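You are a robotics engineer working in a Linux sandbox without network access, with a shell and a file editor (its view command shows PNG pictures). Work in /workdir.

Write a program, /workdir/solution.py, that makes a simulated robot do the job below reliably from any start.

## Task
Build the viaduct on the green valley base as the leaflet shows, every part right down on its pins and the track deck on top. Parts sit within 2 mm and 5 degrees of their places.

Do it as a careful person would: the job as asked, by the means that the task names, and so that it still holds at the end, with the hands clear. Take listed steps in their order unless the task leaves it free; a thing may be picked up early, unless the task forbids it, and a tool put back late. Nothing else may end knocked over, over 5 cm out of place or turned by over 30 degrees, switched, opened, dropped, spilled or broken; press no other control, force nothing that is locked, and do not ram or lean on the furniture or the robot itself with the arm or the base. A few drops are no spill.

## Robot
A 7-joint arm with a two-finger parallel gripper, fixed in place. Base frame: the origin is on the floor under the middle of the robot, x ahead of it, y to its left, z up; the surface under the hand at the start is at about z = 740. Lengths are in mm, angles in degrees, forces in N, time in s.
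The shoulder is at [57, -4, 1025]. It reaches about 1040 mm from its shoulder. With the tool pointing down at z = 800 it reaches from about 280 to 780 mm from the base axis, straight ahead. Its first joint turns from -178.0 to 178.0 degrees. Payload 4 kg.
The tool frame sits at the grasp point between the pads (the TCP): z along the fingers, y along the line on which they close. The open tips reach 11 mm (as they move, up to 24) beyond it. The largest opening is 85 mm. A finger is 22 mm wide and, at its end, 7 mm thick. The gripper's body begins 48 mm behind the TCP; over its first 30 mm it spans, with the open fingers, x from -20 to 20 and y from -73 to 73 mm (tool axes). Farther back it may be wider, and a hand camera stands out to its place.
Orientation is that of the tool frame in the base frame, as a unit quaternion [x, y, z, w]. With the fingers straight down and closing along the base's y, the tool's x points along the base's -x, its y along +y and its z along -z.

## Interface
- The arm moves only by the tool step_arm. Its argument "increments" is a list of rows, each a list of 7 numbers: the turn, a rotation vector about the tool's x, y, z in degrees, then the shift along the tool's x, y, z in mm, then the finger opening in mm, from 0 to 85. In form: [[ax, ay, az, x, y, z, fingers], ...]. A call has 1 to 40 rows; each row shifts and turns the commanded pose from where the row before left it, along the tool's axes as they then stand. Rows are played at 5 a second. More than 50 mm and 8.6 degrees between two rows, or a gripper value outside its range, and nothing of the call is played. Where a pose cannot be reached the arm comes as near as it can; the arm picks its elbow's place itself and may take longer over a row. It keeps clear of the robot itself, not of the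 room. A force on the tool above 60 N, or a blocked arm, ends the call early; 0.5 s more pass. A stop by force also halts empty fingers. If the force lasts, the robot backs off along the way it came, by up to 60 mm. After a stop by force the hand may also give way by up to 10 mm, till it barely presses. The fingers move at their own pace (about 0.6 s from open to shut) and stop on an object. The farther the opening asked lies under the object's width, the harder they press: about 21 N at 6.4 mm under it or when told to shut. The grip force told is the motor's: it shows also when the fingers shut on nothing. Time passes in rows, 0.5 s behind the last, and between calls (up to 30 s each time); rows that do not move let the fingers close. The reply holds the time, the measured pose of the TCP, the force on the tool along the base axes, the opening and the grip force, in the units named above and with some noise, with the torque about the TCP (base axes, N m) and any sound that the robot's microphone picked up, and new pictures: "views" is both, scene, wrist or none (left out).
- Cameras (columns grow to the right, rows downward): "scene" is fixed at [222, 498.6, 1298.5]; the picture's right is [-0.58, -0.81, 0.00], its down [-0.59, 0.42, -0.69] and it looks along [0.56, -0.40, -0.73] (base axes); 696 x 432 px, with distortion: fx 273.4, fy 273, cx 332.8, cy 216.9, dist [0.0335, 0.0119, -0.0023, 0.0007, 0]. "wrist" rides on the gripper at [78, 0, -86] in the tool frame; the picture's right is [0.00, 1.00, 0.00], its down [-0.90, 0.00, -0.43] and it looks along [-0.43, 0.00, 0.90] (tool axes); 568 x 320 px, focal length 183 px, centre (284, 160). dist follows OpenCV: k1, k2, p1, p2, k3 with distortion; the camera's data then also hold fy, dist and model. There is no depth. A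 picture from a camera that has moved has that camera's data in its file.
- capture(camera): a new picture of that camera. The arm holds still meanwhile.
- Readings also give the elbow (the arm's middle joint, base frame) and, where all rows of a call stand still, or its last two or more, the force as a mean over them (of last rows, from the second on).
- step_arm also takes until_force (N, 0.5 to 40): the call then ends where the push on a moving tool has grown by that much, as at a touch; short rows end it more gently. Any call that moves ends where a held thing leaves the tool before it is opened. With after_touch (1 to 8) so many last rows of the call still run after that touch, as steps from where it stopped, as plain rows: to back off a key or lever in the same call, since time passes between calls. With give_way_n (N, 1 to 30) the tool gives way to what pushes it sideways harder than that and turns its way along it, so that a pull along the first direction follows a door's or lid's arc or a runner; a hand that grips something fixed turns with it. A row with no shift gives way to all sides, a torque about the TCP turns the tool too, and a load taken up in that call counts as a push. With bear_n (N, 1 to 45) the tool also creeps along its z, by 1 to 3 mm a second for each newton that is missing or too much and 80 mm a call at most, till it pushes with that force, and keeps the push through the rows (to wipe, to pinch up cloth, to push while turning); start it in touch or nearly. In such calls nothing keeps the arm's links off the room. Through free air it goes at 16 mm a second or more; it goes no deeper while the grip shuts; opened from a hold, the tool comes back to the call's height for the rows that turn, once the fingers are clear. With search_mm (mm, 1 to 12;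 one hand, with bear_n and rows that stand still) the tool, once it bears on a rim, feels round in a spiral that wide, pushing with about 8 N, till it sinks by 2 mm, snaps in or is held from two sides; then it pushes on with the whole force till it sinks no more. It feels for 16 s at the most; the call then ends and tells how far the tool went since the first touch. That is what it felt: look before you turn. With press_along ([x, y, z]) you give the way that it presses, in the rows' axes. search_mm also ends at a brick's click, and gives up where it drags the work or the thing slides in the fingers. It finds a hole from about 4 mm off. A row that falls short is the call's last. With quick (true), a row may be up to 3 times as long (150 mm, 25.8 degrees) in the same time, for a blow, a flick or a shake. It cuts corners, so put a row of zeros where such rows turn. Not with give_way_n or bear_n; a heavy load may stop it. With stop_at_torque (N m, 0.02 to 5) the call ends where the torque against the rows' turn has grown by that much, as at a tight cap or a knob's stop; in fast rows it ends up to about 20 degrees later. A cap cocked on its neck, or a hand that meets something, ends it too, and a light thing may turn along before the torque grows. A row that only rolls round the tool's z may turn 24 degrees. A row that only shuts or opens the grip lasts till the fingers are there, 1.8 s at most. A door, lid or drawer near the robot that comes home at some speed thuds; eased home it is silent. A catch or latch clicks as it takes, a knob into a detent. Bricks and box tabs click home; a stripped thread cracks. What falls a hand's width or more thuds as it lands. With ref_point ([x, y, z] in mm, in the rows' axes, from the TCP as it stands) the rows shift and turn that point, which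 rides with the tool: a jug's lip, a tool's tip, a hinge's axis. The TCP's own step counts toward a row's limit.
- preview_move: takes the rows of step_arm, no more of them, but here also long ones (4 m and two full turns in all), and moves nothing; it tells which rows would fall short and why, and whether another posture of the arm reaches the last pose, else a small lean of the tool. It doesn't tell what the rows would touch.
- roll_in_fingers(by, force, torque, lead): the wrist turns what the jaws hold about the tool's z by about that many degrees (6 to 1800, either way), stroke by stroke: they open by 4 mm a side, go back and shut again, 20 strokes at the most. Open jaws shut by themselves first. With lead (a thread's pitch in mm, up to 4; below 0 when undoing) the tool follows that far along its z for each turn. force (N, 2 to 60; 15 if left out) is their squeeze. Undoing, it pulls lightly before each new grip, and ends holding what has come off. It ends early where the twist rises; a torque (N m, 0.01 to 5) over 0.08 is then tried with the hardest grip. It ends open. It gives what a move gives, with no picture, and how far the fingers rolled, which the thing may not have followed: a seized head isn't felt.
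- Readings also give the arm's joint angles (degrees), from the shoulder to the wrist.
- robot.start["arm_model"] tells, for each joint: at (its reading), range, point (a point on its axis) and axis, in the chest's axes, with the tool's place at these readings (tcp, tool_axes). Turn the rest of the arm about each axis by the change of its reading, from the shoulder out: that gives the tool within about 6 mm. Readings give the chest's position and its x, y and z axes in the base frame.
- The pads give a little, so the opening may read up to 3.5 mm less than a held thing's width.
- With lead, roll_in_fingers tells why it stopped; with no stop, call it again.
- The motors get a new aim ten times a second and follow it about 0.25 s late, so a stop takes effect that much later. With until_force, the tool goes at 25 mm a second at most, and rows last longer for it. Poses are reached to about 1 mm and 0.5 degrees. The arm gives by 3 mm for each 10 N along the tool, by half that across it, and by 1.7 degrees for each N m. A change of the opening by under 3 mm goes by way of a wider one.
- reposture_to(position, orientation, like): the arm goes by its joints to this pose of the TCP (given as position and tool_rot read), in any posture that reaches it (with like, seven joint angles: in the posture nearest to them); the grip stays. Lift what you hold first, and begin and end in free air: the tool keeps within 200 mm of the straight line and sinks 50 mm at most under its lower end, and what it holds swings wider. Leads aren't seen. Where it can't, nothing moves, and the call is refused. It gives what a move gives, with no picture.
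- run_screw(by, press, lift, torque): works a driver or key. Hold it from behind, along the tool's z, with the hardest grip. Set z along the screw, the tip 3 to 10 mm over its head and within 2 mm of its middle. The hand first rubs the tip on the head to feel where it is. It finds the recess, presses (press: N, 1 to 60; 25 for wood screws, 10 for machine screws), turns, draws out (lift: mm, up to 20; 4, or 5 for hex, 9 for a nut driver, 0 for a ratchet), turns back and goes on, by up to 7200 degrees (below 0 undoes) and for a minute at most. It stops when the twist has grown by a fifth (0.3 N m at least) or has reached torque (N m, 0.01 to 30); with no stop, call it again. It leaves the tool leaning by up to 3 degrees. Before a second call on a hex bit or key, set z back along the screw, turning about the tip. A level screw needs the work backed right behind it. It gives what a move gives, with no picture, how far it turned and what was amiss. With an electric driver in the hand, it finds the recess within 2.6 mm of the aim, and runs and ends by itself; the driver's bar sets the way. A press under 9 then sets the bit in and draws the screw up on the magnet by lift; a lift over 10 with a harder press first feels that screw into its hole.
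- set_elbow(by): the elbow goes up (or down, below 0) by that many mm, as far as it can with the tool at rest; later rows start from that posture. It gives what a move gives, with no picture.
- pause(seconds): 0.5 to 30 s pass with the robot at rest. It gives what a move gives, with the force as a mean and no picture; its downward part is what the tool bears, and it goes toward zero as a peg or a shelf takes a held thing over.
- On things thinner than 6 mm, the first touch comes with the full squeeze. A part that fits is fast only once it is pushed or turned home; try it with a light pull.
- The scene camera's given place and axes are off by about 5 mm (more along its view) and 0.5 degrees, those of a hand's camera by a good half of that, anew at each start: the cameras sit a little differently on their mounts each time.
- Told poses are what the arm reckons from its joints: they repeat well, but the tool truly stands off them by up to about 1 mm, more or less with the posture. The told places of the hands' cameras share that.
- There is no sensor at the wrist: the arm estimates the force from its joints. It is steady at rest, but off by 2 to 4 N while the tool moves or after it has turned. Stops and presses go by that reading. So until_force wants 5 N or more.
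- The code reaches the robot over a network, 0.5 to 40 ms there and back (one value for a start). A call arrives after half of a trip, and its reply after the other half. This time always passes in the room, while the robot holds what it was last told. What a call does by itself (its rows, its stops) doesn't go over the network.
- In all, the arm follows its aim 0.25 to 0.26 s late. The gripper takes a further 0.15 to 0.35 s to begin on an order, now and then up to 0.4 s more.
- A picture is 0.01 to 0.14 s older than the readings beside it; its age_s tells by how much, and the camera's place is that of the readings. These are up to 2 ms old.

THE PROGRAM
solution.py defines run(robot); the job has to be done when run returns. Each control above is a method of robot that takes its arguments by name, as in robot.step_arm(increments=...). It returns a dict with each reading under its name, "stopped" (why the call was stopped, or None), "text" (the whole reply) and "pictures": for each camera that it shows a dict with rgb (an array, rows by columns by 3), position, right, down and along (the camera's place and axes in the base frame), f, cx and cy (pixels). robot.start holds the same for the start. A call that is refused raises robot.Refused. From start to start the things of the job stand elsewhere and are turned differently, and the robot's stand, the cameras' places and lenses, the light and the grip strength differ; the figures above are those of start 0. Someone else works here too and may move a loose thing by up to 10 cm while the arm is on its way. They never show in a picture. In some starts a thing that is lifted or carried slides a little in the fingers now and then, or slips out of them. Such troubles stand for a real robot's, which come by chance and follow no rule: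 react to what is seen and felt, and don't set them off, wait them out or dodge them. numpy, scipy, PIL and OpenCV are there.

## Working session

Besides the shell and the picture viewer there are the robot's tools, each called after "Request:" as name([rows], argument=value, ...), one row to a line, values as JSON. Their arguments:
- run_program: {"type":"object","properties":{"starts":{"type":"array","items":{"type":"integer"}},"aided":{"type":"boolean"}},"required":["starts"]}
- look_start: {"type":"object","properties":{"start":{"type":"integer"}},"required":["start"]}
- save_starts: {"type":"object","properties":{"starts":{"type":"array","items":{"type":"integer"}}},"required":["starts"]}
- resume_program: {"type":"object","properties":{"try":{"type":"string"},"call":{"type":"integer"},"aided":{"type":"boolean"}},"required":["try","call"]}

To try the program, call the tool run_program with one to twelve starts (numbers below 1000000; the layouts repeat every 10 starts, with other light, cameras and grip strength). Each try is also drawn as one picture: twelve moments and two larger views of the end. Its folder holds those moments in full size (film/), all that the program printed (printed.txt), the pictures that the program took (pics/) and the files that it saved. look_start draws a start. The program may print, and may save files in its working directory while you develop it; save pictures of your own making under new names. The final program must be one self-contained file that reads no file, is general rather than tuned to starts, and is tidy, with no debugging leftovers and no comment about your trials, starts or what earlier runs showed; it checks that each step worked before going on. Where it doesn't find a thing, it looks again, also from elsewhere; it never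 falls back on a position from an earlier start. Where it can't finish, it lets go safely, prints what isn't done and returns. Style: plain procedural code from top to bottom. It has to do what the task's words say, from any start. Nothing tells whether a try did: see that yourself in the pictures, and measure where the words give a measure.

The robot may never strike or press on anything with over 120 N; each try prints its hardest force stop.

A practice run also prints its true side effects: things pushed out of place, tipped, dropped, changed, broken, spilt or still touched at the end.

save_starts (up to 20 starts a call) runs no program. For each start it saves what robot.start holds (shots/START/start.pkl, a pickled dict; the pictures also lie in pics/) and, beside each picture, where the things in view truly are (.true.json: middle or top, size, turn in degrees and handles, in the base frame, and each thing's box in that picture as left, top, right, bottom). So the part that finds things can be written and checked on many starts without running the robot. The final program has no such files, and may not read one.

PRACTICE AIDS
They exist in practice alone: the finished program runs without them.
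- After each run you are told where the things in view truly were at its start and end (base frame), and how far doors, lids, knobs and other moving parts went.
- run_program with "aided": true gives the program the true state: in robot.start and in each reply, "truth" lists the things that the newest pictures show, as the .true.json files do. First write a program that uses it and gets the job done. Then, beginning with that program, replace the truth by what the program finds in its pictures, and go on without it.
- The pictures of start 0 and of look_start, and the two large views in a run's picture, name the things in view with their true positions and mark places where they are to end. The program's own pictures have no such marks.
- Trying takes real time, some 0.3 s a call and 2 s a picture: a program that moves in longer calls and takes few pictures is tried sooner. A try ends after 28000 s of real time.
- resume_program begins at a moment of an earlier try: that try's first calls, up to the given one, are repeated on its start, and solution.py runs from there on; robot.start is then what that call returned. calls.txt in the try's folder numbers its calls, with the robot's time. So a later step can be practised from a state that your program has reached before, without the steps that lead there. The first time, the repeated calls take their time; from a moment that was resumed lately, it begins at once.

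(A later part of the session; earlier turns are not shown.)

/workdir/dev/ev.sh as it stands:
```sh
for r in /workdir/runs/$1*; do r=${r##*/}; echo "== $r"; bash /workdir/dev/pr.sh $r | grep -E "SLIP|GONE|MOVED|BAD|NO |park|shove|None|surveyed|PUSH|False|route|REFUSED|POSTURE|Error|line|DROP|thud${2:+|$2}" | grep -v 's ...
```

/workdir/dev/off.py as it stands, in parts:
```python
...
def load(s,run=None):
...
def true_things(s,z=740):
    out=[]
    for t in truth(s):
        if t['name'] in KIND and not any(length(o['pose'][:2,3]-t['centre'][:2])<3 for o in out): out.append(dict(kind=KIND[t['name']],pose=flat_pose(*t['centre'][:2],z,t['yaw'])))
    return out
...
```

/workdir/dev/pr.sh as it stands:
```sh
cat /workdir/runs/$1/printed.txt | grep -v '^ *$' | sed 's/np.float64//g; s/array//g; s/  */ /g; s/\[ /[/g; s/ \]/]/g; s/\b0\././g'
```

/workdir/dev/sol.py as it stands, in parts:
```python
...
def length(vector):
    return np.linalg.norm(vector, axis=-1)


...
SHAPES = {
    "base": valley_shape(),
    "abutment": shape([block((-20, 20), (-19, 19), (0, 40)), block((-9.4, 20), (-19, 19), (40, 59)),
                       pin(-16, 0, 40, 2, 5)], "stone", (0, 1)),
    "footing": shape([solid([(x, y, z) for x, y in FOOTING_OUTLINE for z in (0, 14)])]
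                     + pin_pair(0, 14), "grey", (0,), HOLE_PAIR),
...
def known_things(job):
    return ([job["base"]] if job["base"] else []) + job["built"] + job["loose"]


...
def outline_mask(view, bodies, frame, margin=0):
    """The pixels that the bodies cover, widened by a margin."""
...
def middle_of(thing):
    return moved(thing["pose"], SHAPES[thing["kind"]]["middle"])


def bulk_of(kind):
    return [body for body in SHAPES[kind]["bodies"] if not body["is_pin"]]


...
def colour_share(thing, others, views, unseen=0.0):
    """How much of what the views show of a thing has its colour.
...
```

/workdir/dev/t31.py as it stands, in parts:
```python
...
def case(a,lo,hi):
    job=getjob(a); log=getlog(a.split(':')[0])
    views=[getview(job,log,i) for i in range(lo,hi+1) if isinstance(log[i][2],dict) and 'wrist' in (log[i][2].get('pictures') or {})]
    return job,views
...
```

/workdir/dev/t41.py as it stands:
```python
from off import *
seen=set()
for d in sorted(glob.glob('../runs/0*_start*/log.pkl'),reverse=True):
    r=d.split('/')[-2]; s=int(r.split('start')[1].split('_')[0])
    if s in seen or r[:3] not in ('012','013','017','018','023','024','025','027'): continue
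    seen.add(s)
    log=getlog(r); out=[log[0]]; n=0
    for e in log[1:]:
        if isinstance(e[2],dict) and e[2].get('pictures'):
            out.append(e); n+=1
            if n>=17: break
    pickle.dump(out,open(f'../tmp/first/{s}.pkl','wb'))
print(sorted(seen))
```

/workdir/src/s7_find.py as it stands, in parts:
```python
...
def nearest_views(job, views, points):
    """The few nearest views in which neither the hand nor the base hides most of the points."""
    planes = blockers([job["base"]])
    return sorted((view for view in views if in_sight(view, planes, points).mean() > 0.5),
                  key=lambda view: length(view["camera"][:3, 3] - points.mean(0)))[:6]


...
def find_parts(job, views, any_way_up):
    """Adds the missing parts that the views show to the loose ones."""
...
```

Request:
run_program(starts=[92,100,101,102,103,104,105,106,107,108,109])

```text
start 92: the program ran to its end; ended at 815 s after 421 calls; force stops 0; side effects: none; picture: runs/033_start92/film.png
truly, at the start (base frame, mm): stone abutment middle [569.0, -217.0, 771.0], turned -122.0 degrees; stone abutment middle [475.0, 232.0, 771.0], turned 69.0 degrees; pier footing middle [599.0, 337.0, 751.0], turned -135.0 degrees; short stone pier middle [352.0, -234.0, 763.0], turned -45.0 degrees; pier cap middle [792.0, 285.0, 748.0], turned -23.0 degrees; pier footing middle [408.0, -10.0, 751.0], turned 176.0 degrees; tall stone pier middle [374.0, -111.0, 775.0], turned 71.0 degrees; pier cap middle [540.0, 176.0, 748.0], turned 163.0 degrees; pier footing middle [600.0, 94.0, 751.0], turned -93.0 degrees; medium stone pier middle [597.0, -114.0, 769.0], turned 110.0 degrees; pier cap middle [446.0, -289.0, 748.0], turned 178.0 degrees; girder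 span middle [618.0, 208.0, 748.0], turned -56.0 degrees; girder span middle [602.0, -38.0, 748.0], turned 20.0 degrees; girder span middle [349.0, 103.0, 748.0], turned 39.0 degrees; girder span middle [551.0, -308.0, 748.0], turned 33.0 degrees; track deck middle [492.0, -7.0, 748.0], turned -90.0 degrees
truly, at the end (base frame, mm): stone abutment middle [720.0, 183.0, 831.0], turned 90.0 degrees; stone abutment middle [720.0, -197.0, 831.0], turned -90.0 degrees; pier footing middle [720.0, -97.0, 775.0], turned 90.0 degrees; short stone pier middle [720.0, 82.0, 813.0], turned -90.0 degrees; pier cap middle [721.0, -8.0, 836.0], turned -90.0 degrees; pier footing middle [720.0, -7.0, 763.0], turned 90.0 degrees; tall stone pier middle [720.0, -8.0, 801.0], turned -90.0 degrees; pier cap middle [720.0, 83.0, 836.0], turned 90.0 degrees; pier footing middle [720.0, 83.0, 787.0], turned -90.0 degrees; medium stone pier middle [720.0, -98.0, 807.0], turned 89.0 degrees; pier cap middle [720.0, -98.0, 836.0], turned -90.0 degrees; girder span middle [720.0, -53.0, 848.0], turned -90.0 degrees; girder span middle [720.0, 128.0, 848.0], turned 90.0 degrees; girder span middle [720.0, 37.0, 848.0], turned 90.0 degrees; girder span middle [720.0, -142.0, 848.0], turned 90.0 degrees; track deck middle [720.0, -7.0, 857.0], turned -90.0 degrees

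start 100: the program ran to its end; ended at 2034 s after 867 calls; force stops 0; side effects: yard curve was pushed out of place; picture: runs/033_start100/film.png
truly, at the start (base frame, mm): stone abutment middle [608.0, -347.0, 771.0], turned 78.0 degrees; stone abutment middle [449.0, 127.0, 771.0], turned 11.0 degrees; pier footing middle [418.0, -9.0, 751.0], turned -155.0 degrees; short stone pier middle [540.0, -313.0, 763.0], turned -162.0 degrees; pier cap middle [437.0, 64.0, 748.0], turned -19.0 degrees; pier footing middle [491.0, 247.0, 751.0], turned 87.0 degrees; tall stone pier middle [664.0, -215.0, 775.0], turned 65.0 degrees; pier cap middle [642.0, -42.0, 748.0], turned -87.0 degrees; pier footing middle [691.0, 41.0, 751.0], turned 82.0 degrees; medium stone pier middle [688.0, -117.0, 769.0], turned -159.0 degrees; pier cap middle [591.0, -92.0, 748.0], turned 100.0 degrees; girder span middle [713.0, 231.0, 748.0], turned 14.0 degrees; girder span middle [588.0, 90.0, 748.0], turned -96.0 degrees; girder span middle [438.0, -189.0, 748.0], turned 24.0 degrees; girder span middle [421.0, -110.0, 748.0], turned -158.0 degrees; track deck middle [535.0, -56.0, 748.0], turned -91.0 degrees
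truly, at the end (base frame, mm): stone abutment middle [770.0, -247.0, 831.0], turned -90.0 degrees; stone abutment middle [770.0, 133.0, 831.0], turned 90.0 degrees; pier footing middle [770.0, -57.0, 763.0], turned 90.0 degrees; short stone pier middle [770.0, 33.0, 813.0], turned 90.0 degrees; pier cap middle [437.0, 64.0, 748.0], turned -19.0 degrees; pier footing middle [770.0, 33.0, 787.0], turned 90.0 degrees; tall stone pier middle [770.0, -57.0, 801.0], turned 90.0 degrees; pier cap middle [770.0, -57.0, 836.0], turned 90.0 degrees; pier footing middle [770.0, -147.0, 775.0], turned 90.0 degrees; medium stone pier middle [770.0, -147.0, 807.0], turned 90.0 degrees; pier cap middle [771.0, 33.0, 836.0], turned -90.0 degrees; girder span middle [713.0, 231.0, 748.0], turned 14.0 degrees; girder span middle [593.0, 89.0, 748.0], turned -97.0 degrees; girder span middle [438.0, -189.0, 748.0], turned 24.0 degrees; girder span middle [421.0, -110.0, 748.0], turned -158.0 degrees; track deck middle [550.0, -61.0, 748.0], turned -97.0 degrees

start 101: the program ran to its end; ended at 872 s after 415 calls; force stops 0; side effects: none; picture: runs/033_start101/film.png
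truly, at the start (base frame, mm): stone abutment middle [606.0, -172.0, 771.0], turned -38.0 degrees; stone abutment middle [616.0, 162.0, 771.0], turned -178.0 degrees; pier footing middle [399.0, 251.0, 751.0], turned -94.0 degrees; short stone pier middle [703.0, -209.0, 763.0], turned 86.0 degrees; pier cap middle [623.0, -101.0, 748.0], turned 10.0 degrees; pier footing middle [458.0, 359.0, 751.0], turned -129.0 degrees; tall stone pier middle [567.0, -234.0, 775.0], turned -102.0 degrees; pier cap middle [541.0, 410.0, 748.0], turned -175.0 degrees; pier footing middle [587.0, 36.0, 751.0], turned -118.0 degrees; medium stone pier middle [540.0, -110.0, 769.0], turned 94.0 degrees; pier cap middle [558.0, 103.0, 748.0], turned -62.0 degrees; girder span middle [364.0, 149.0, 748.0], turned 120.0 degrees; girder span middle [644.0, 276.0, 748.0], turned -128.0 degrees; girder span middle [402.0, -63.0, 748.0], turned 66.0 degrees; girder span middle [378.0, -197.0, 748.0], turned 60.0 degrees; track deck middle [492.0, 43.0, 748.0], turned -90.0 degrees
truly, at the end (base frame, mm): stone abutment middle [720.0, -147.0, 831.0], turned -89.0 degrees; stone abutment middle [720.0, 233.0, 831.0], turned 90.0 degrees; pier footing middle [720.0, -47.0, 775.0], turned 90.0 degrees; short stone pier middle [720.0, 133.0, 813.0], turned 90.0 degrees; pier cap middle [720.0, 43.0, 836.0], turned -90.0 degrees; pier footing middle [720.0, 133.0, 787.0], turned 90.0 degrees; tall stone pier middle [720.0, 43.0, 801.0], turned -90.0 degrees; pier cap middle [720.0, -47.0, 836.0], turned 90.0 degrees; pier footing middle [720.0, 43.0, 763.0], turned 90.0 degrees; medium stone pier middle [720.0, -47.0, 807.0], turned 89.0 degrees; pier cap middle [720.0, 133.0, 836.0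], turned -90.0 degrees; girder span middle [720.0, 178.0, 848.0], turned -90.0 degrees; girder span middle [719.0, -92.0, 848.0], turned 90.0 degrees; girder span middle [720.0, -3.0, 848.0], turned 90.0 degrees; girder span middle [720.0, 87.0, 848.0], turned -90.0 degrees; track deck middle [720.0, 43.0, 857.0], turned -90.0 degrees

start 102: the program ran to its end; ended at 786 s after 381 calls; force stops 0; side effects: none; picture: runs/033_start102/film.png
truly, at the start (base frame, mm): stone abutment middle [569.0, -217.0, 771.0], turned -122.0 degrees; stone abutment middle [475.0, 232.0, 771.0], turned 69.0 degrees; pier footing middle [599.0, 337.0, 751.0], turned -135.0 degrees; short stone pier middle [352.0, -234.0, 763.0], turned -45.0 degrees; pier cap middle [792.0, 285.0, 748.0], turned -23.0 degrees; pier footing middle [408.0, -10.0, 751.0], turned 176.0 degrees; tall stone pier middle [374.0, -111.0, 775.0], turned 71.0 degrees; pier cap middle [540.0, 176.0, 748.0], turned 163.0 degrees; pier footing middle [600.0, 94.0, 751.0], turned -93.0 degrees; medium stone pier middle [597.0, -114.0, 769.0], turned 110.0 degrees; pier cap middle [446.0, -289.0, 748.0], turned 178.0 degrees; girder span middle [618.0, 208.0, 748.0], turned -56.0 degrees; girder span middle [602.0, -38.0, 748.0], turned 20.0 degrees; girder span middle [349.0, 103.0, 748.0], turned 39.0 degrees; girder span middle [551.0, -308.0, 748.0], turned 33.0 degrees; track deck middle [492.0, -7.0, 748.0], turned -90.0 degrees
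truly, at the end (base frame, mm): stone abutment middle [720.0, -197.0, 831.0], turned -90.0 degrees; stone abutment middle [720.0, 183.0, 831.0], turned 91.0 degrees; pier footing middle [720.0, -97.0, 775.0], turned -90.0 degrees; short stone pier middle [720.0, 83.0, 813.0], turned 90.0 degrees; pier cap middle [720.0, -7.0, 836.0], turned -90.0 degrees; pier footing middle [720.0, -7.0, 763.0], turned 90.0 degrees; tall stone pier middle [720.0, -7.0, 801.0], turned 91.0 degrees; pier cap middle [720.0, 83.0, 836.0], turned -90.0 degrees; pier footing middle [720.0, 83.0, 787.0], turned -90.0 degrees; medium stone pier middle [720.0, -97.0, 807.0], turned 90.0 degrees; pier cap middle [721.0, -97.0, 836.0], turned -89.0 degrees; girder span middle [721.0, 38.0, 848.0], turned 90.0 degrees; girder span middle [721.0, 128.0, 848.0], turned 90.0 degrees; girder span middle [721.0, -53.0, 848.0], turned -90.0 degrees; girder span middle [720.0, -142.0, 848.0], turned 90.0 degrees; track deck middle [720.0, -7.0, 857.0], turned 90.0 degrees

start 103: the program ran to its end; ended at 946 s after 454 calls; force stops 0; side effects: none; picture: runs/033_start103/film.png
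truly, at the start (base frame, mm): stone abutment middle [506.0, -377.0, 771.0], turned -166.0 degrees; stone abutment middle [569.0, -174.0, 771.0], turned 79.0 degrees; pier footing middle [603.0, -385.0, 751.0], turned -34.0 degrees; short stone pier middle [243.0, -437.0, 763.0], turned -117.0 degrees; pier cap middle [702.0, -194.0, 748.0], turned -16.0 degrees; pier footing middle [732.0, -293.0, 751.0], turned 39.0 degrees; tall stone pier middle [362.0, -274.0, 775.0], turned -118.0 degrees; pier cap middle [346.0, -667.0, 748.0], turned -140.0 degrees; pier footing middle [654.0, -295.0, 751.0], turned 55.0 degrees; medium stone pier middle [294.0, -635.0, 769.0], turned -117.0 degrees; pier cap middle [222.0, -491.0, 748.0], turned 137.0 degrees; girder span middle [462.0, -178.0, 748.0], turned 65.0 degrees; girder span middle [584.0, -261.0, 748.0], turned 32.0 degrees; girder span middle [421.0, -463.0, 748.0], turned -9.0 degrees; girder span middle [288.0, -293.0, 748.0], turned 112.0 degrees; track deck middle [406.0, -355.0, 748.0], turned -134.0 degrees
truly, at the end (base frame, mm): stone abutment middle [440.0, -649.0, 831.0], turned -135.0 degrees; stone abutment middle [709.0, -380.0, 831.0], turned 46.0 degrees; pier footing middle [511.0, -578.0, 775.0], turned 45.0 degrees; short stone pier middle [638.0, -451.0, 813.0], turned 46.0 degrees; pier cap middle [638.0, -451.0, 836.0], turned 47.0 degrees; pier footing middle [575.0, -515.0, 763.0], turned 46.0 degrees; tall stone pier middle [575.0, -515.0, 801.0], turned -135.0 degrees; pier cap middle [511.0, -578.0, 836.0], turned -136.0 degrees; pier footing middle [638.0, -451.0, 787.0], turned 45.0 degrees; medium stone pier middle [511.0, -578.0, 807.0], turned -135.0 degrees; pier cap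 middle [574.0, -514.0, 836.0], turned -136.0 degrees; girder span middle [543.0, -546.0, 848.0], turned -135.0 degrees; girder span middle [606.0, -482.0, 848.0], turned 45.0 degrees; girder span middle [670.0, -419.0, 848.0], turned -135.0 degrees; girder span middle [479.0, -610.0, 848.0], turned 45.0 degrees; track deck middle [574.0, -514.0, 857.0], turned -135.0 degrees

start 104: the program ran to its end; ended at 885 s after 422 calls; force stops 0; side effects: none; picture: runs/033_start104/film.png
truly, at the start (base frame, mm): stone abutment middle [390.0, -193.0, 771.0], turned 147.0 degrees; stone abutment middle [626.0, 319.0, 771.0], turned -164.0 degrees; pier footing middle [556.0, 244.0, 751.0], turned 125.0 degrees; short stone pier middle [418.0, -73.0, 763.0], turned 109.0 degrees; pier cap middle [437.0, 357.0, 748.0], turned -133.0 degrees; pier footing middle [604.0, -61.0, 751.0], turned 103.0 degrees; tall stone pier middle [324.0, -97.0, 775.0], turned -178.0 degrees; pier cap middle [712.0, 309.0, 748.0], turned 50.0 degrees; pier footing middle [591.0, 78.0, 751.0], turned -174.0 degrees; medium stone pier middle [650.0, 134.0, 769.0], turned -62.0 degrees; pier cap middle [374.0, 35.0, 748.0], turned 95.0 degrees; girder span middle [401.0, 232.0, 748.0], turned 51.0 degrees; girder span middle [647.0, 52.0, 748.0], turned -84.0 degrees; girder span middle [521.0, -214.0, 748.0], turned -16.0 degrees; girder span middle [563.0, -141.0, 748.0], turned -31.0 degrees; track deck middle [477.0, 103.0, 748.0], turned -90.0 degrees
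truly, at the end (base frame, mm): stone abutment middle [720.0, -148.0, 831.0], turned -90.0 degrees; stone abutment middle [720.0, 233.0, 831.0], turned 90.0 degrees; pier footing middle [720.0, -48.0, 775.0], turned 90.0 degrees; short stone pier middle [720.0, 132.0, 813.0], turned -89.0 degrees; pier cap middle [720.0, 132.0, 836.0], turned -88.0 degrees; pier footing middle [720.0, 42.0, 763.0], turned 90.0 degrees; tall stone pier middle [720.0, 42.0, 801.0], turned -90.0 degrees; pier cap middle [720.0, -48.0, 836.0], turned 90.0 degrees; pier footing middle [720.0, 132.0, 787.0], turned 90.0 degrees; medium stone pier middle [720.0, -48.0, 807.0], turned -90.0 degrees; pier cap middle [720.0, 42.0, 836.0], turned -90.0 degrees; girder span middle [720.0, 177.0, 848.0], turned 90.0 degrees; girder span middle [721.0, -93.0, 848.0], turned 90.0 degrees; girder span middle [721.0, -2.0, 848.0], turned 90.0 degrees; girder span middle [721.0, 87.0, 848.0], turned 90.0 degrees; track deck middle [721.0, 43.0, 857.0], turned -90.0 degrees

start 105: the program ran to its end; ended at 886 s after 433 calls; force stops 0; side effects: none; picture: runs/033_start105/film.png
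truly, at the start (base frame, mm): stone abutment middle [448.0, -155.0, 771.0], turned 5.0 degrees; stone abutment middle [629.0, 359.0, 771.0], turned -176.0 degrees; pier footing middle [780.0, 317.0, 751.0], turned 3.0 degrees; short stone pier middle [654.0, -244.0, 763.0], turned 141.0 degrees; pier cap middle [478.0, 43.0, 748.0], turned -75.0 degrees; pier footing middle [649.0, 75.0, 751.0], turned 79.0 degrees; tall stone pier middle [731.0, -205.0, 775.0], turned -37.0 degrees; pier cap middle [673.0, -99.0, 748.0], turned 24.0 degrees; pier footing middle [647.0, 243.0, 751.0], turned -18.0 degrees; medium stone pier middle [616.0, -143.0, 769.0], turned -96.0 degrees; pier cap middle [535.0, -183.0, 748.0], turned 31.0 degrees; girder span middle [675.0, 1.0, 748.0], turned -30.0 degrees; girder span middle [442.0, 292.0, 748.0], turned -175.0 degrees; girder span middle [395.0, 68.0, 748.0], turned -29.0 degrees; girder span middle [456.0, -62.0, 748.0], turned 154.0 degrees; track deck middle [557.0, 113.0, 748.0], turned -92.0 degrees
truly, at the end (base frame, mm): stone abutment middle [770.0, -147.0, 831.0], turned -90.0 degrees; stone abutment middle [770.0, 233.0, 831.0], turned 90.0 degrees; pier footing middle [770.0, -47.0, 775.0], turned 90.0 degrees; short stone pier middle [770.0, 133.0, 813.0], turned -90.0 degrees; pier cap middle [771.0, 43.0, 836.0], turned -90.0 degrees; pier footing middle [770.0, 133.0, 787.0], turned 90.0 degrees; tall stone pier middle [770.0, 43.0, 801.0], turned 90.0 degrees; pier cap middle [770.0, 133.0, 836.0], turned 91.0 degrees; pier footing middle [770.0, 43.0, 763.0], turned -90.0 degrees; medium stone pier middle [770.0, -47.0, 807.0], turned 90.0 degrees; pier cap middle [770.0, -47.0, 836.0], turned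 -91.0 degrees; girder span middle [771.0, 88.0, 848.0], turned -90.0 degrees; girder span middle [770.0, -3.0, 848.0], turned -90.0 degrees; girder span middle [771.0, 178.0, 848.0], turned -90.0 degrees; girder span middle [770.0, -92.0, 848.0], turned -90.0 degrees; track deck middle [771.0, 43.0, 857.0], turned 90.0 degrees

start 106: the program ran to its end; ended at 867 s after 407 calls; force stops 0; side effects: none; picture: runs/033_start106/film.png
truly, at the start (base frame, mm): stone abutment middle [795.0, -266.0, 771.0], turned 22.0 degrees; stone abutment middle [361.0, 102.0, 771.0], turned 108.0 degrees; pier footing middle [513.0, 265.0, 751.0], turned 58.0 degrees; short stone pier middle [318.0, -243.0, 763.0], turned -23.0 degrees; pier cap middle [704.0, -307.0, 748.0], turned -179.0 degrees; pier footing middle [433.0, 48.0, 751.0], turned -129.0 degrees; tall stone pier middle [371.0, -128.0, 775.0], turned -11.0 degrees; pier cap middle [582.0, 201.0, 748.0], turned 166.0 degrees; pier footing middle [594.0, 62.0, 751.0], turned 152.0 degrees; medium stone pier middle [644.0, -170.0, 769.0], turned -174.0 degrees; pier cap middle [449.0, -68.0, 748.0], turned 145.0 degrees; girder span middle [689.0, 196.0, 748.0], turned 47.0 degrees; girder span middle [602.0, -40.0, 748.0], turned 25.0 degrees; girder span middle [572.0, -227.0, 748.0], turned 121.0 degrees; girder span middle [424.0, -305.0, 748.0], turned 118.0 degrees; track deck middle [505.0, -63.0, 748.0], turned -90.0 degrees
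truly, at the end (base frame, mm): stone abutment middle [720.0, -247.0, 831.0], turned -90.0 degrees; stone abutment middle [720.0, 133.0, 831.0], turned 90.0 degrees; pier footing middle [720.0, 33.0, 787.0], turned 90.0 degrees; short stone pier middle [720.0, 33.0, 813.0], turned 90.0 degrees; pier cap middle [720.0, -147.0, 836.0], turned -91.0 degrees; pier footing middle [720.0, -147.0, 775.0], turned 90.0 degrees; tall stone pier middle [721.0, -57.0, 801.0], turned -90.0 degrees; pier cap middle [720.0, -57.0, 836.0], turned 90.0 degrees; pier footing middle [720.0, -57.0, 763.0], turned 90.0 degrees; medium stone pier middle [720.0, -147.0, 807.0], turned -90.0 degrees; pier cap middle [720.0, 33.0, 836.0], turned -90.0 degrees; girder span middle [720.0, -192.0, 848.0], turned 90.0 degrees; girder span middle [720.0, 78.0, 848.0], turned -90.0 degrees; girder span middle [720.0, -12.0, 848.0], turned -90.0 degrees; girder span middle [720.0, -102.0, 848.0], turned 90.0 degrees; track deck middle [720.0, -56.0, 857.0], turned 90.0 degrees

start 107: the program ran to its end; ended at 946 s after 444 calls; force stops 0; side effects: none; picture: runs/033_start107/film.png
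truly, at the start (base frame, mm): stone abutment middle [463.0, 14.0, 771.0], turned 24.0 degrees; stone abutment middle [791.0, 286.0, 771.0], turned 57.0 degrees; pier footing middle [441.0, 160.0, 751.0], turned -89.0 degrees; short stone pier middle [538.0, -290.0, 763.0], turned 148.0 degrees; pier cap middle [507.0, -118.0, 748.0], turned -8.0 degrees; pier footing middle [429.0, 226.0, 751.0], turned 101.0 degrees; tall stone pier middle [422.0, -115.0, 775.0], turned -84.0 degrees; pier cap middle [663.0, -4.0, 748.0], turned 4.0 degrees; pier footing middle [631.0, 286.0, 751.0], turned 118.0 degrees; medium stone pier middle [638.0, -202.0, 769.0], turned -69.0 degrees; pier cap middle [769.0, -254.0, 748.0], turned -39.0 degrees; girder span middle [662.0, 99.0, 748.0], turned -102.0 degrees; girder span middle [719.0, 228.0, 748.0], turned 5.0 degrees; girder span middle [412.0, -211.0, 748.0], turned 17.0 degrees; girder span middle [676.0, -82.0, 748.0], turned 156.0 degrees; track deck middle [563.0, -27.0, 748.0], turned -88.0 degrees
truly, at the end (base frame, mm): stone abutment middle [770.0, -198.0, 831.0], turned -90.0 degrees; stone abutment middle [770.0, 183.0, 831.0], turned 90.0 degrees; pier footing middle [770.0, 83.0, 787.0], turned -90.0 degrees; short stone pier middle [770.0, 83.0, 813.0], turned -90.0 degrees; pier cap middle [770.0, -7.0, 836.0], turned -90.0 degrees; pier footing middle [770.0, -7.0, 763.0], turned -90.0 degrees; tall stone pier middle [770.0, -7.0, 801.0], turned -90.0 degrees; pier cap middle [770.0, 83.0, 836.0], turned 89.0 degrees; pier footing middle [770.0, -97.0, 775.0], turned 90.0 degrees; medium stone pier middle [770.0, -97.0, 807.0], turned 90.0 degrees; pier cap middle [770.0, -97.0, 836.0], turned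 -90.0 degrees; girder span middle [770.0, -52.0, 848.0], turned -90.0 degrees; girder span middle [770.0, -143.0, 848.0], turned -90.0 degrees; girder span middle [770.0, 38.0, 848.0], turned 90.0 degrees; girder span middle [770.0, 128.0, 848.0], turned -90.0 degrees; track deck middle [770.0, -8.0, 857.0], turned 90.0 degrees

start 108: the program ran to its end; ended at 772 s after 383 calls; force stops 0; side effects: none; picture: runs/033_start108/film.png
truly, at the start (base frame, mm): stone abutment middle [450.0, -42.0, 771.0], turned 55.0 degrees; stone abutment middle [477.0, 204.0, 771.0], turned -41.0 degrees; pier footing middle [613.0, 119.0, 751.0], turned -8.0 degrees; short stone pier middle [622.0, 44.0, 763.0], turned -174.0 degrees; pier cap middle [693.0, -75.0, 748.0], turned -99.0 degrees; pier footing middle [818.0, 336.0, 751.0], turned -42.0 degrees; tall stone pier middle [591.0, -60.0, 775.0], turned -164.0 degrees; pier cap middle [723.0, -208.0, 748.0], turned -154.0 degrees; pier footing middle [477.0, 66.0, 751.0], turned -139.0 degrees; medium stone pier middle [687.0, 64.0, 769.0], turned -132.0 degrees; pier cap middle [381.0, 48.0, 748.0], turned -68.0 degrees; girder span middle [609.0, 266.0, 748.0], turned 160.0 degrees; girder span middle [548.0, 358.0, 748.0], turned 22.0 degrees; girder span middle [646.0, -196.0, 748.0], turned -110.0 degrees; girder span middle [438.0, -170.0, 748.0], turned -154.0 degrees; track deck middle [542.0, 43.0, 748.0], turned -90.0 degrees
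truly, at the end (base frame, mm): stone abutment middle [770.0, -147.0, 831.0], turned -90.0 degrees; stone abutment middle [770.0, 233.0, 831.0], turned 90.0 degrees; pier footing middle [770.0, 133.0, 787.0], turned -90.0 degrees; short stone pier middle [770.0, 133.0, 813.0], turned 90.0 degrees; pier cap middle [770.0, 133.0, 836.0], turned -90.0 degrees; pier footing middle [770.0, -47.0, 775.0], turned -90.0 degrees; tall stone pier middle [770.0, 43.0, 801.0], turned -90.0 degrees; pier cap middle [770.0, -47.0, 836.0], turned 90.0 degrees; pier footing middle [770.0, 43.0, 763.0], turned 90.0 degrees; medium stone pier middle [770.0, -47.0, 807.0], turned -90.0 degrees; pier cap middle [770.0, 43.0, 836.0], turned -91.0 degrees; girder span middle [770.0, 178.0, 848.0], turned 90.0 degrees; girder span middle [769.0, 88.0, 848.0], turned 90.0 degrees; girder span middle [770.0, -2.0, 848.0], turned -90.0 degrees; girder span middle [770.0, -92.0, 848.0], turned 90.0 degrees; track deck middle [769.0, 42.0, 857.0], turned 90.0 degrees

start 109: the program ran to its end; ended at 1447 s after 696 calls; force stops 0; side effects: none; picture: runs/033_start109/film.png
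truly, at the start (base frame, mm): stone abutment middle [447.0, -141.0, 771.0], turned 167.0 degrees; stone abutment middle [579.0, 53.0, 771.0], turned -170.0 degrees; pier footing middle [777.0, 176.0, 751.0], turned 46.0 degrees; short stone pier middle [568.0, -402.0, 763.0], turned -124.0 degrees; pier cap middle [602.0, -121.0, 748.0], turned 38.0 degrees; pier footing middle [645.0, -8.0, 751.0], turned -174.0 degrees; tall stone pier middle [579.0, -240.0, 775.0], turned -103.0 degrees; pier cap middle [361.0, -119.0, 748.0], turned -153.0 degrees; pier footing middle [671.0, 177.0, 751.0], turned 10.0 degrees; medium stone pier middle [618.0, -301.0, 769.0], turned 12.0 degrees; pier cap middle [651.0, -243.0, 748.0], turned -163.0 degrees; girder span middle [427.0, 160.0, 748.0], turned 151.0 degrees; girder span middle [378.0, 30.0, 748.0], turned -81.0 degrees; girder span middle [444.0, -308.0, 748.0], turned 168.0 degrees; girder span middle [392.0, -201.0, 748.0], turned 176.0 degrees; track deck middle [510.0, -70.0, 748.0], turned -90.0 degrees
truly, at the end (base frame, mm): stone abutment middle [720.0, -298.0, 831.0], turned -90.0 degrees; stone abutment middle [720.0, 83.0, 831.0], turned 90.0 degrees; pier footing middle [720.0, -107.0, 763.0], turned 90.0 degrees; short stone pier middle [720.0, -17.0, 813.0], turned 89.0 degrees; pier cap middle [720.0, -107.0, 836.0], turned 90.0 degrees; pier footing middle [720.0, -197.0, 775.0], turned 90.0 degrees; tall stone pier middle [720.0, -107.0, 801.0], turned 90.0 degrees; pier cap middle [720.0, -17.0, 836.0], turned -91.0 degrees; pier footing middle [720.0, -17.0, 787.0], turned -90.0 degrees; medium stone pier middle [720.0, -198.0, 807.0], turned -90.0 degrees; pier cap middle [720.0, -197.0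, 836.0], turned -90.0 degrees; girder span middle [720.0, 28.0, 848.0], turned 90.0 degrees; girder span middle [720.0, -243.0, 848.0], turned 90.0 degrees; girder span middle [720.0, -62.0, 848.0], turned 90.0 degrees; girder span middle [720.0, -153.0, 848.0], turned 90.0 degrees; track deck middle [720.0, -106.0, 857.0], turned -90.0 degrees
```

```bash
cd /workdir; bash dev/pr.sh 033_start100 | grep -v -E '^\[[0-9]+\] +(look|hand|slide|route|grip|lowered|seated)' | cut -c1-210 | head -90
```

```text
[32] stock [] 739.98 [77.31 -1.89 -87.19] [769.69 -55.99 739.98 . . -89.87] .46
[32] STEP ('abutment', -190) fit ('abutment', ([449., 128.]), ([., ., 1.]), (.7))
# 43 reposture_to 100.0 the held thing left the tool; the commanded pose is now the measured one {'heard': 'thud'}
# 43 POSTURE [6. 70. . 16. -10. 92. 83.] [13.3, 31.4, -1.7, 90.5, -2.0, 48.7, 17.8]
[44] SLIPPED [575.2 147.9 912.7]
[55] MOVED deck [534.28 -55.42 748.48] .8 .3
[55] searched 2 [] [('abutment', ([483.86, 80.36, 758.98]), ([., 1., .]), (.83))]
[65] closer 5 [] [('deck', ([542.23, -56.02, 748.48]), ([., ., 1.]), (.78))]
[75] closer 5 [] [('abutment', ([483.66, 80.14, 758.98]), ([., 1., .]), (.76))]
[75] STEP ('abutment', -190) fit ('abutment', ([608., -347.]), ([., ., 1.]), (3.5))
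# 90 reposture_to 212.2 the held thing left the tool; the commanded pose is now the measured one {'heard': 'thud'}
[91] SLIPPED [389.1 176.6 885.9]
[102] searched 0 [] [('abutment', ([401.71, 234.84, 759.98]), ([-1., ., .]), (.76))]
[102] STEP ('abutment', -190) park ('abutment', ([484., 80.]), ([., 1., .]), (8.4))
[118] parked .4
[132] closer 5 [] [('abutment', ([488.64, 164.82, 769.48]), ([., ., 1.]), (.75))]
[133] STEP ('abutment', -190) fit ('abutment', ([489., 165.]), ([., ., 1.]), (.4))
[150] STEP ('abutment', 190) park ('abutment', ([402., 235.]), ([-1., ., .]), (2.7))
[166] parked 1.2
[180] closer 5 [] [('abutment', ([468.38, 163.73, 769.48]), ([., ., 1.]), (.71))]
[190] CHECK 4
[191] STEP ('abutment', 190) fit ('abutment', ([468., 164.]), ([., ., 1.]), (1.1))
[207] parked 3.8
[221] closer 5 [] [('abutment', ([467.91, 163.17, 769.48]), ([., ., 1.]), (.71))]
[231] CHECK 4
[232] STEP ('abutment', 190) fit ('abutment', ([468., 163.]), ([., ., 1.]), (1.3))
[252] STEP ('footing', -90) fit ('footing', ([490., 248.]), ([., ., 1.]), (2.4))
[266] PUSH 6.4
[272] STEP ('footing', 0) fit ('footing', ([418., -9.]), ([., ., 1.]), (1.5))
# 282 reposture_to 578.8 the held thing left the tool; the commanded pose is now the measured one {'heard': 'thud'}
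# 282 POSTURE [-5. 71. -. 20. -. 89. 5.] [-2.9, 33.6, -.7, 97.5, .5, 48.9, 91.6]
[283] SLIPPED [528.7 -18.2 858.6]
[294] CHECK 4
[305] searched 1 [] [('footing', ([457.58, -6.97, 746.98]), ([., ., 1.]), (.85))]
[315] closer 5 [] [('footing', ([457.12, -6.93, 746.98]), ([., ., 1.]), (.85))]
[315] STEP ('footing', 0) fit ('footing', ([457., -7.]), ([., ., 1.]), (1.4))
[333] STEP ('footing', 90) fit ('footing', ([691., 42.]), ([., ., 1.]), (3.8))
[350] STEP ('short pier', -90) fit ('short pier', ([540., -313.]), ([., ., 1.]), (.2))
[370] STEP ('tall pier', 0) fit ('tall pier', ([664., -214.]), ([., ., 1.]), (.3))
[389] STEP ('medium pier', 90) fit ('medium pier', ([688., -116.]), ([., ., 1.]), (.3))
[404] PUSH 2.55
[409] PUSH 2.65
[423] STEP ('cap', -90) fit ('cap', ([591., -92.]), ([., ., 1.]), (.7))
[440] STEP ('cap', 0) fit ('cap', ([642., -41.]), ([., ., 1.]), (.5))
[457] STEP ('cap', 90) fit ('cap', ([627., 476.]), ([., ., 1.]), (.8))
[472] PUSH 7.26
[477] PUSH 7.28
[492] parked -.75
[506] closer 5 [] [('cap', ([492.28, 163.9 , 751.98]), ([-1., ., .]), (.62))]
[516] CHECK 4
[517] STEP ('cap', 90) park ('cap', ([492., 164.]), ([-1., ., .]), (3.5))
[524] BAD REACH [1.76 .33 -2.77 -.08 -.03 .12] [.7, -.7, 1.4]
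[538] searched 0 [] [('cap', ([492.14, 164.42, 751.98]), ([-1., ., .]), (.64))]
[538] STEP ('cap', 90) park ('cap', ([492., 164.]), ([-1., ., .]), (4.2))
[544] BAD REACH [-2.19 -.33 -3.19 .15 -.33 -.07] [.1, .0, 1.0]
[558] searched 0 [] [('cap', ([500.61, 165.28, 751.98]), ([-1., ., .]), (.61))]
[558] STEP ('cap', 90) park ('cap', ([501., 165.]), ([-1., ., .]), (3.3))
[565] BAD GRIP
[578] CHECK 4
[589] searched 0 [] [('cap', ([490.85, 154.04, 751.98]), ([-1., ., .]), (.64))]
[589] STEP ('cap', 90) park ('cap', ([491., 154.]), ([-1., ., .]), (4.9))
[595] BAD REACH [3.4 1.18 -3.67 -.13 .08 -.12] [.2, 2.2, .3]
[609] searched 0 [] [('cap', ([478.54, 152.65, 751.98]), ([1., ., .]), (.63))]
[609] STEP ('cap', 90) park ('cap', ([479., 153.]), ([1., ., .]), (.5))
[614] BAD REACH [.79 -.78 -14.05 .06 .11 -.1] [-.4, .1, 1.5]
[628] searched 0 [] [('cap', ([478.78, 152.53, 751.98]), ([1., ., .]), (.63))]
[628] STEP ('cap', 90) shove ('cap', ([479., 153.]), ([1., ., .]), (1.4))
[647] CHECK 4
[658] searched 0 [] [('cap', ([516.49, 106.78, 751.98]), ([-1., ., .]), (.62))]
[658] STEP ('cap', 90) shove ('cap', ([516., 107.]), ([-1., ., .]), (1.6))
[676] CHECK 4
[687] MOVED girder [588.06 90.62 747.98] .87 .58
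[687] MOVED deck [542.23 -56.02 748.48] .78 .39
[687] searched 0 [] [('cap', ([532.56, 93.48, 751.98]), ([-1., ., .]), (.64))]
[687] STEP ('cap', 90) shove ('cap', ([533., 93.]), ([-1., ., .]), (1.5))
[692] BAD REACH [-.99 -.63 -8.7 -.22 -.24 .14] [-.8, -.8, .9]
[706] searched 0 [] [('cap', ([540.49, 112.42, 751.98]), ([1., ., .]), (.7))]
[706] STEP ('cap', 90) shove ('cap', ([540., 112.]), ([1., ., .]), (2.3))
[711] BAD REACH [-.06 .19 -13.52 -.19 -.02 -.28] [-.3, .3, .2]
[725] searched 0 [] [('cap', ([540.1 , 111.29, 751.98]), ([-1., ., .]), (.68))]
[725] STEP ('cap', 90) shove ('cap', ([540., 111.]), ([-1., ., .]), (2.4))
[730] BAD REACH [.79 -.88 -13.46 -.03 . -.17] [-1.7, -1.5, .3]
[744] searched 0 [] [('cap', ([541.7 , 115.14, 751.98]), ([-1., ., .]), (.69))]
[744] STEP ('cap', 90) shove ('cap', ([542., 115.]), ([-1., ., .]), (3.1))
[749] BAD REACH [1.44 -.29 -5.8 .06 -.05 -.09] [-.9, .8, .4]
[763] searched 0 [] [('cap', ([537.68, 105.21, 751.98]), ([1., ., .]), (.64))]
[763] STEP ('cap', 90) shove ('cap', ([538., 105.]), ([1., ., .]), (2.5))
[768] BAD REACH [1.2 1.17 -7.43 -.22 -.03 -.19] [.6, -1.7, 1.1]
[782] searched 0 [] [('cap', ([534.87, 97.53, 751.98]), ([-1., ., .]), (.65))]
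[782] STEP ('cap', 90) shove ('cap', ([535., 98.]), ([-1., ., .]), (2.6))
```

View /workdir/runs/033_start100/film.png

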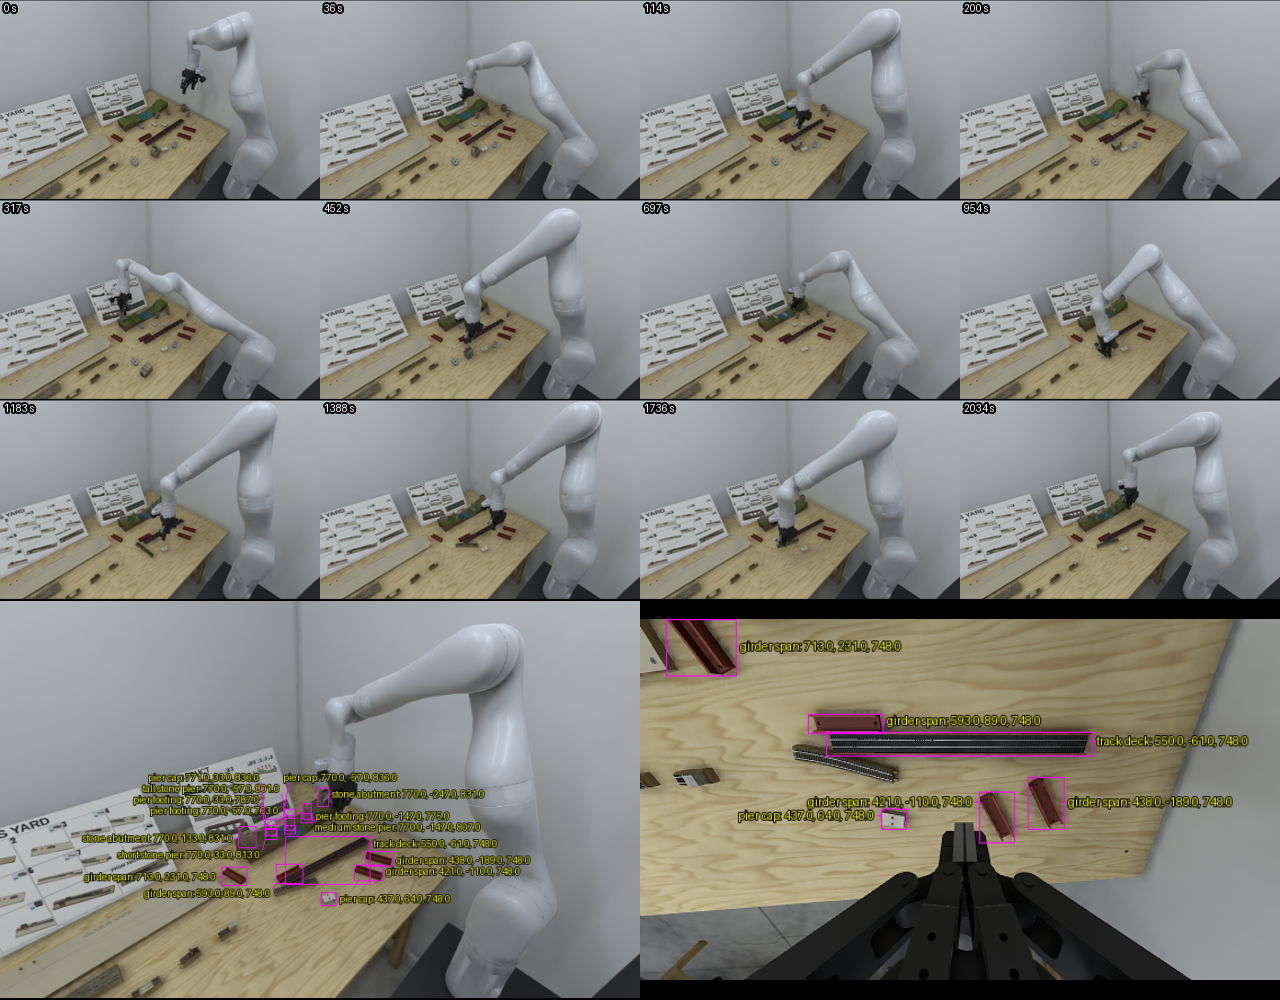

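```bash
cd /workdir/dev; export OMP_NUM_THREADS=1; sed -i "s/'025','027')/'025','027','033')/; s/^seen=set()/seen={int(f[:-4]) for f in os.listdir('..\/tmp\/first')}-{92}/" t41.py; python3 t41.py >/dev/null; cat t31.py | head -20; cat > t49.py <<'E'
from t31 import *
r=sys.argv[1]; n=min(pickle.load(open(f'../runs/{r}/jobs.pkl','rb')))
job,views=case(f'{r}:{n}',1,n); views=views[-14:]
job['loose']=[]; job['foreign']=[]; job['random']=np.random.default_rng(0)
find_parts(job,views,False)
for k,named in enumerate(job['dbg']):
    print('round',k)
    for f in named:
        if f: print('  ',[(t['kind'],middle_of(t)[:2].round().tolist(),round(float(t['trust']),2),int(t['merit'])) for t in f[:2]])
E
python3 t49.py 033_start100; bash ev.sh 033 2>&1 | cut -c1-170 | awk '/^== /{p=($2!="033_start100")} p' | head -70; grep -h ' stock ' ../runs/0{18,23,24,25,27,33}*/printed.txt | awk '{print $NF}' | sort | tr '\n' ' '
```

```text
from off import *
def case(a,lo,hi):
    job=getjob(a); log=getlog(a.split(':')[0])
    views=[getview(job,log,i) for i in range(lo,hi+1) if isinstance(log[i][2],dict) and 'wrist' in (log[i][2].get('pictures') or {})]
    return job,views
if __name__=='__main__':
    job,views=case('018_start56:141',103,113)
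    ims=[]
    for v in views:
        ims.append(crop(draw(v,job['loose'],2),v,(576,97,768),2,70))
    for v in views: ims.append(cv2.resize(crop(gray(v['colours']['stone']),v,(576,97,768),1,70),None,fx=2,fy=2))
    for v in views: ims.append(cv2.resize(crop(gray(v['colours']['part']),v,(576,97,768),1,70),None,fx=2,fy=2))
    mont(ims,5,'../tmp/a.png',1)
round 0
   [('cap', [543.0, 452.0], 0.32, -606), ('footing', [543.0, 450.0], 0.33, -977)]
   [('cap', [627.0, 476.0], 0.45, 201), ('short pier', [621.0, 400.0], 0.33, 170)]
   [('deck', [689.0, 464.0], 0.25, 7527)]
   [('deck', [236.0, 241.0], 0.19, 6092)]
   [('short pier', [623.0, 412.0], 0.38, 639), ('medium pier', [628.0, 409.0], 0.32, 265)]
   [('cap', [542.0, 342.0], 0.41, -196), ('footing', [544.0, 347.0], 0.3, -645)]
   [('footing', [490.0, 248.0], 0.83, 6354), ('cap', [493.0, 249.0], 0.43, 3452)]
   [('girder', [713.0, 232.0], 0.88, 11126)]
   [('abutment', [449.0, 128.0], 0.81, 10627), ('tall pier', [452.0, 127.0], 0.5, 6568)]
   [('girder', [588.0, 91.0], 0.87, 12995)]
   [('deck', [534.0, -55.0], 0.8, 56168)]
   [('abutment', [449.0, 128.0], 0.81, 10644), ('tall pier', [457.0, 118.0], 0.47, 6184)]
   [('footing', [691.0, 42.0], 0.84, 7126), ('cap', [690.0, 42.0], 0.41, 3586)]
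   [('footing', [418.0, -9.0], 0.89, 3641), ('cap', [419.0, -10.0], 0.58, 2458)]
   [('cap', [642.0, -41.0], 0.87, 7244), ('footing', [643.0, -40.0], 0.29, 2037)]
   [('cap', [591.0, -92.0], 0.88, 6293), ('footing', [588.0, -93.0], 0.31, 1940)]
   [('girder', [421.0, -109.0], 0.91, 4093)]
   [('medium pier', [688.0, -116.0], 0.78, 6874), ('short pier', [688.0, -116.0], 0.56, 5152)]
   [('girder', [438.0, -189.0], 0.86, 9986)]
   [('tall pier', [664.0, -214.0], 0.65, 8289), ('medium pier', [664.0, -214.0], 0.5, 6786)]
   [('short pier', [540.0, -313.0], 0.82, 8209), ('medium pier', [540.0, -313.0], 0.37, 3814)]
   [('medium pier', [237.0, -288.0], 0.25, 951), ('footing', [233.0, -350.0], 0.17, 803)]
   [('abutment', [608.0, -347.0], 0.66, 13946), ('tall pier', [606.0, -343.0], 0.39, 8366)]
== 033_start101
[145] parked -.1
[184] PUSH 6.4
[348] route 0 [854 900 925]
[387] route 0 [881 860 924]
[411] route 0 [881 860 924]
== 033_start102
[126] route 0 [866 860 855]
[349] route 0 [900 860 921]
[376] route 0 [900 860 921]
== 033_start103
[106] STEP footing 90 park footing [603. -385.] [. . 1.] 3.1
[119] parked -.23
[355] parked .28
== 033_start104
[308] STEP girder 135 park girder [647. 52.] [. . 1.] 6.1
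[321] parked -.24
[393] route 0 [880 860 919]
[417] route 0 [900 860 919]
== 033_start105
[103] STEP footing 90 park footing [781. 318.] [. . 1.] 7.8
# 116 REFUSED reposture_to it found no way there; nothing moved
# 117 REFUSED reposture_to it found no way there; nothing moved
[122] parked .14
[286] route 0 [854 860 884]
[402] route 0 [900 860 922]
[428] route 0 [900 860 922]
== 033_start106
[215] STEP cap 90 park cap [704. -307.] [. . 1.] 9.0
[230] parked -.55
== 033_start107
[215] STEP cap 90 shove cap [769. -255.] [. . 1.] 4.1
[238] route 0 [861 860 886]
[251] STEP cap 90 park cap [732. -236.] [. . 1.] 6.4
[252] route 0 [887 860 855]
[267] parked -.5
== 033_start108
# 2 REFUSED reposture_to it found no way there; nothing moved
# 4 REFUSED reposture_to it found no way there; nothing moved
# 6 REFUSED reposture_to it found no way there; nothing moved
[6] route 1 [1177 1000]
[349] route 0 [900 860 911]
# 367 POSTURE [14. 38. 7. 108. 51. -. -64.] [13.3 37.8 6.0 107.7 35.4 .0 -47.5]
[378] route 0 [900 860 911]
== 033_start109
[108] STEP footing 90 park footing [645. -8.] [. . 1.] 2.8
[121] parked -.76
[148] route 0 [857 860 855]
[280] PUSH 2.55
[294] parked -1.95
[319] seated? pier [-4.17 3.43 . . . .28] False .23 .07
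[331] route 0 [875 860 863]
[335] seated? pier [-4.14 4.19 -.03 4.8 .35 .55] False .23 .14
[356] STEP medium pier 90 park medium pier [705. -152.] [1.  .  -.2] 2.0
[369] parked .32
[395] STEP medium pier 90 park medium pier [341. -287.] [-1. . .] 3.4
[396] route 0 [857 900 850]
[408] parked -.09
[435] route 0 [875 860 855]
[506] parked 2.6
[534] route 0 [875 860 855]
[610] parked 3.13
== 033_start92
[227] BAD GRIP
[243] route 0 [859 860 888]
[389] route 0 [900 860 918]
[416] route 0 [900 860 918]
0.46 0.51 0.52 0.52 0.53 0.53 0.53 0.54 0.54 0.56 0.57 0.57 0.58 0.59 0.59 0.59 0.6 0.6 0.6 0.6 0.6 0.61 0.62 0.62 0.63 0.63 0.63 0.63 0.64 0.64 0.64 0.65 0.65 0.65 0.65 0.65 0.66 0.66 0.66 0.66 0.67 0.68 0.69 0.69 0.69 0.69 0.69 0.7 0.7 0.7 0.71 0.71 0.71 0.72 0.72 0.72 
```

```bash
cd /workdir/dev; export OMP_NUM_THREADS=1; cat > t50.py <<'E'
from t31 import *
k=int(sys.argv[1])
runs=sorted(x.split('/')[-1] for p in ('023','027','033','025') for x in glob.glob(f'../runs/{p}_*') if x[-11:]!='027_start92')[k::2]
OUT=[]
o_name=sol.name_patch
def name2(job,views,patch,a):
    f=o_name(job,views,patch,a)
    if f:
        t=f[0]; vs=nearest_views(job,views,patch[::7]); col=SHAPES[t['kind']]['colour']
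        F=[]
        for v in vs:
            i0,i2,i5=(outline_mask(v,bulk_of(t['kind']),t['pose'],m) for m in (0,2,6))
            ring=i5&~i2
            F.append([v['telling'][i0].sum(),(2*v['colours'][col][i0]-1)@v['telling'][i0],ring.sum(),v['colours'][col][ring]@v['telling'][ring],v['colours']['part'][ring]@v['telling'][ring]])
        o=min(T,key=lambda x:length(middle_of(x)-middle_of(t)))
        OUT.append(dict(r=r,round=len(job.get('dbg',[])),kind=t['kind'],m=middle_of(t),true=o['kind']==t['kind'] and length(middle_of(o)-middle_of(t))<4,near=length(middle_of(o)-middle_of(t)),trust=t['trust'],merit=t['merit'],amount=t['amount'],F=np.array(F),col=colour_share(t,known_things(job),vs)))
    return f
sol.name_patch=name2
for r in runs:
    n=min(pickle.load(open(f'../runs/{r}/jobs.pkl','rb'))); T=true_things(int(r.split('start')[1]))
    job,views=case(f'{r}:{n}',1,n); views=views[-14:]
    job['loose']=[]; job['foreign']=[]; job['random']=np.random.default_rng(0)
    find_parts(job,views,False)
    pickle.dump(OUT,open(f'../tmp/cand{k}.pkl','wb'))
E
(python3 t50.py 0 > ../tmp/o0 2>&1 & python3 t50.py 1 > ../tmp/o1 2>&1; wait); cat ../tmp/o0 ../tmp/o1
```

```text
Still running in the background as job /tmp/bash_jobs.1000/13ea8967a77e (pid 12887).
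```

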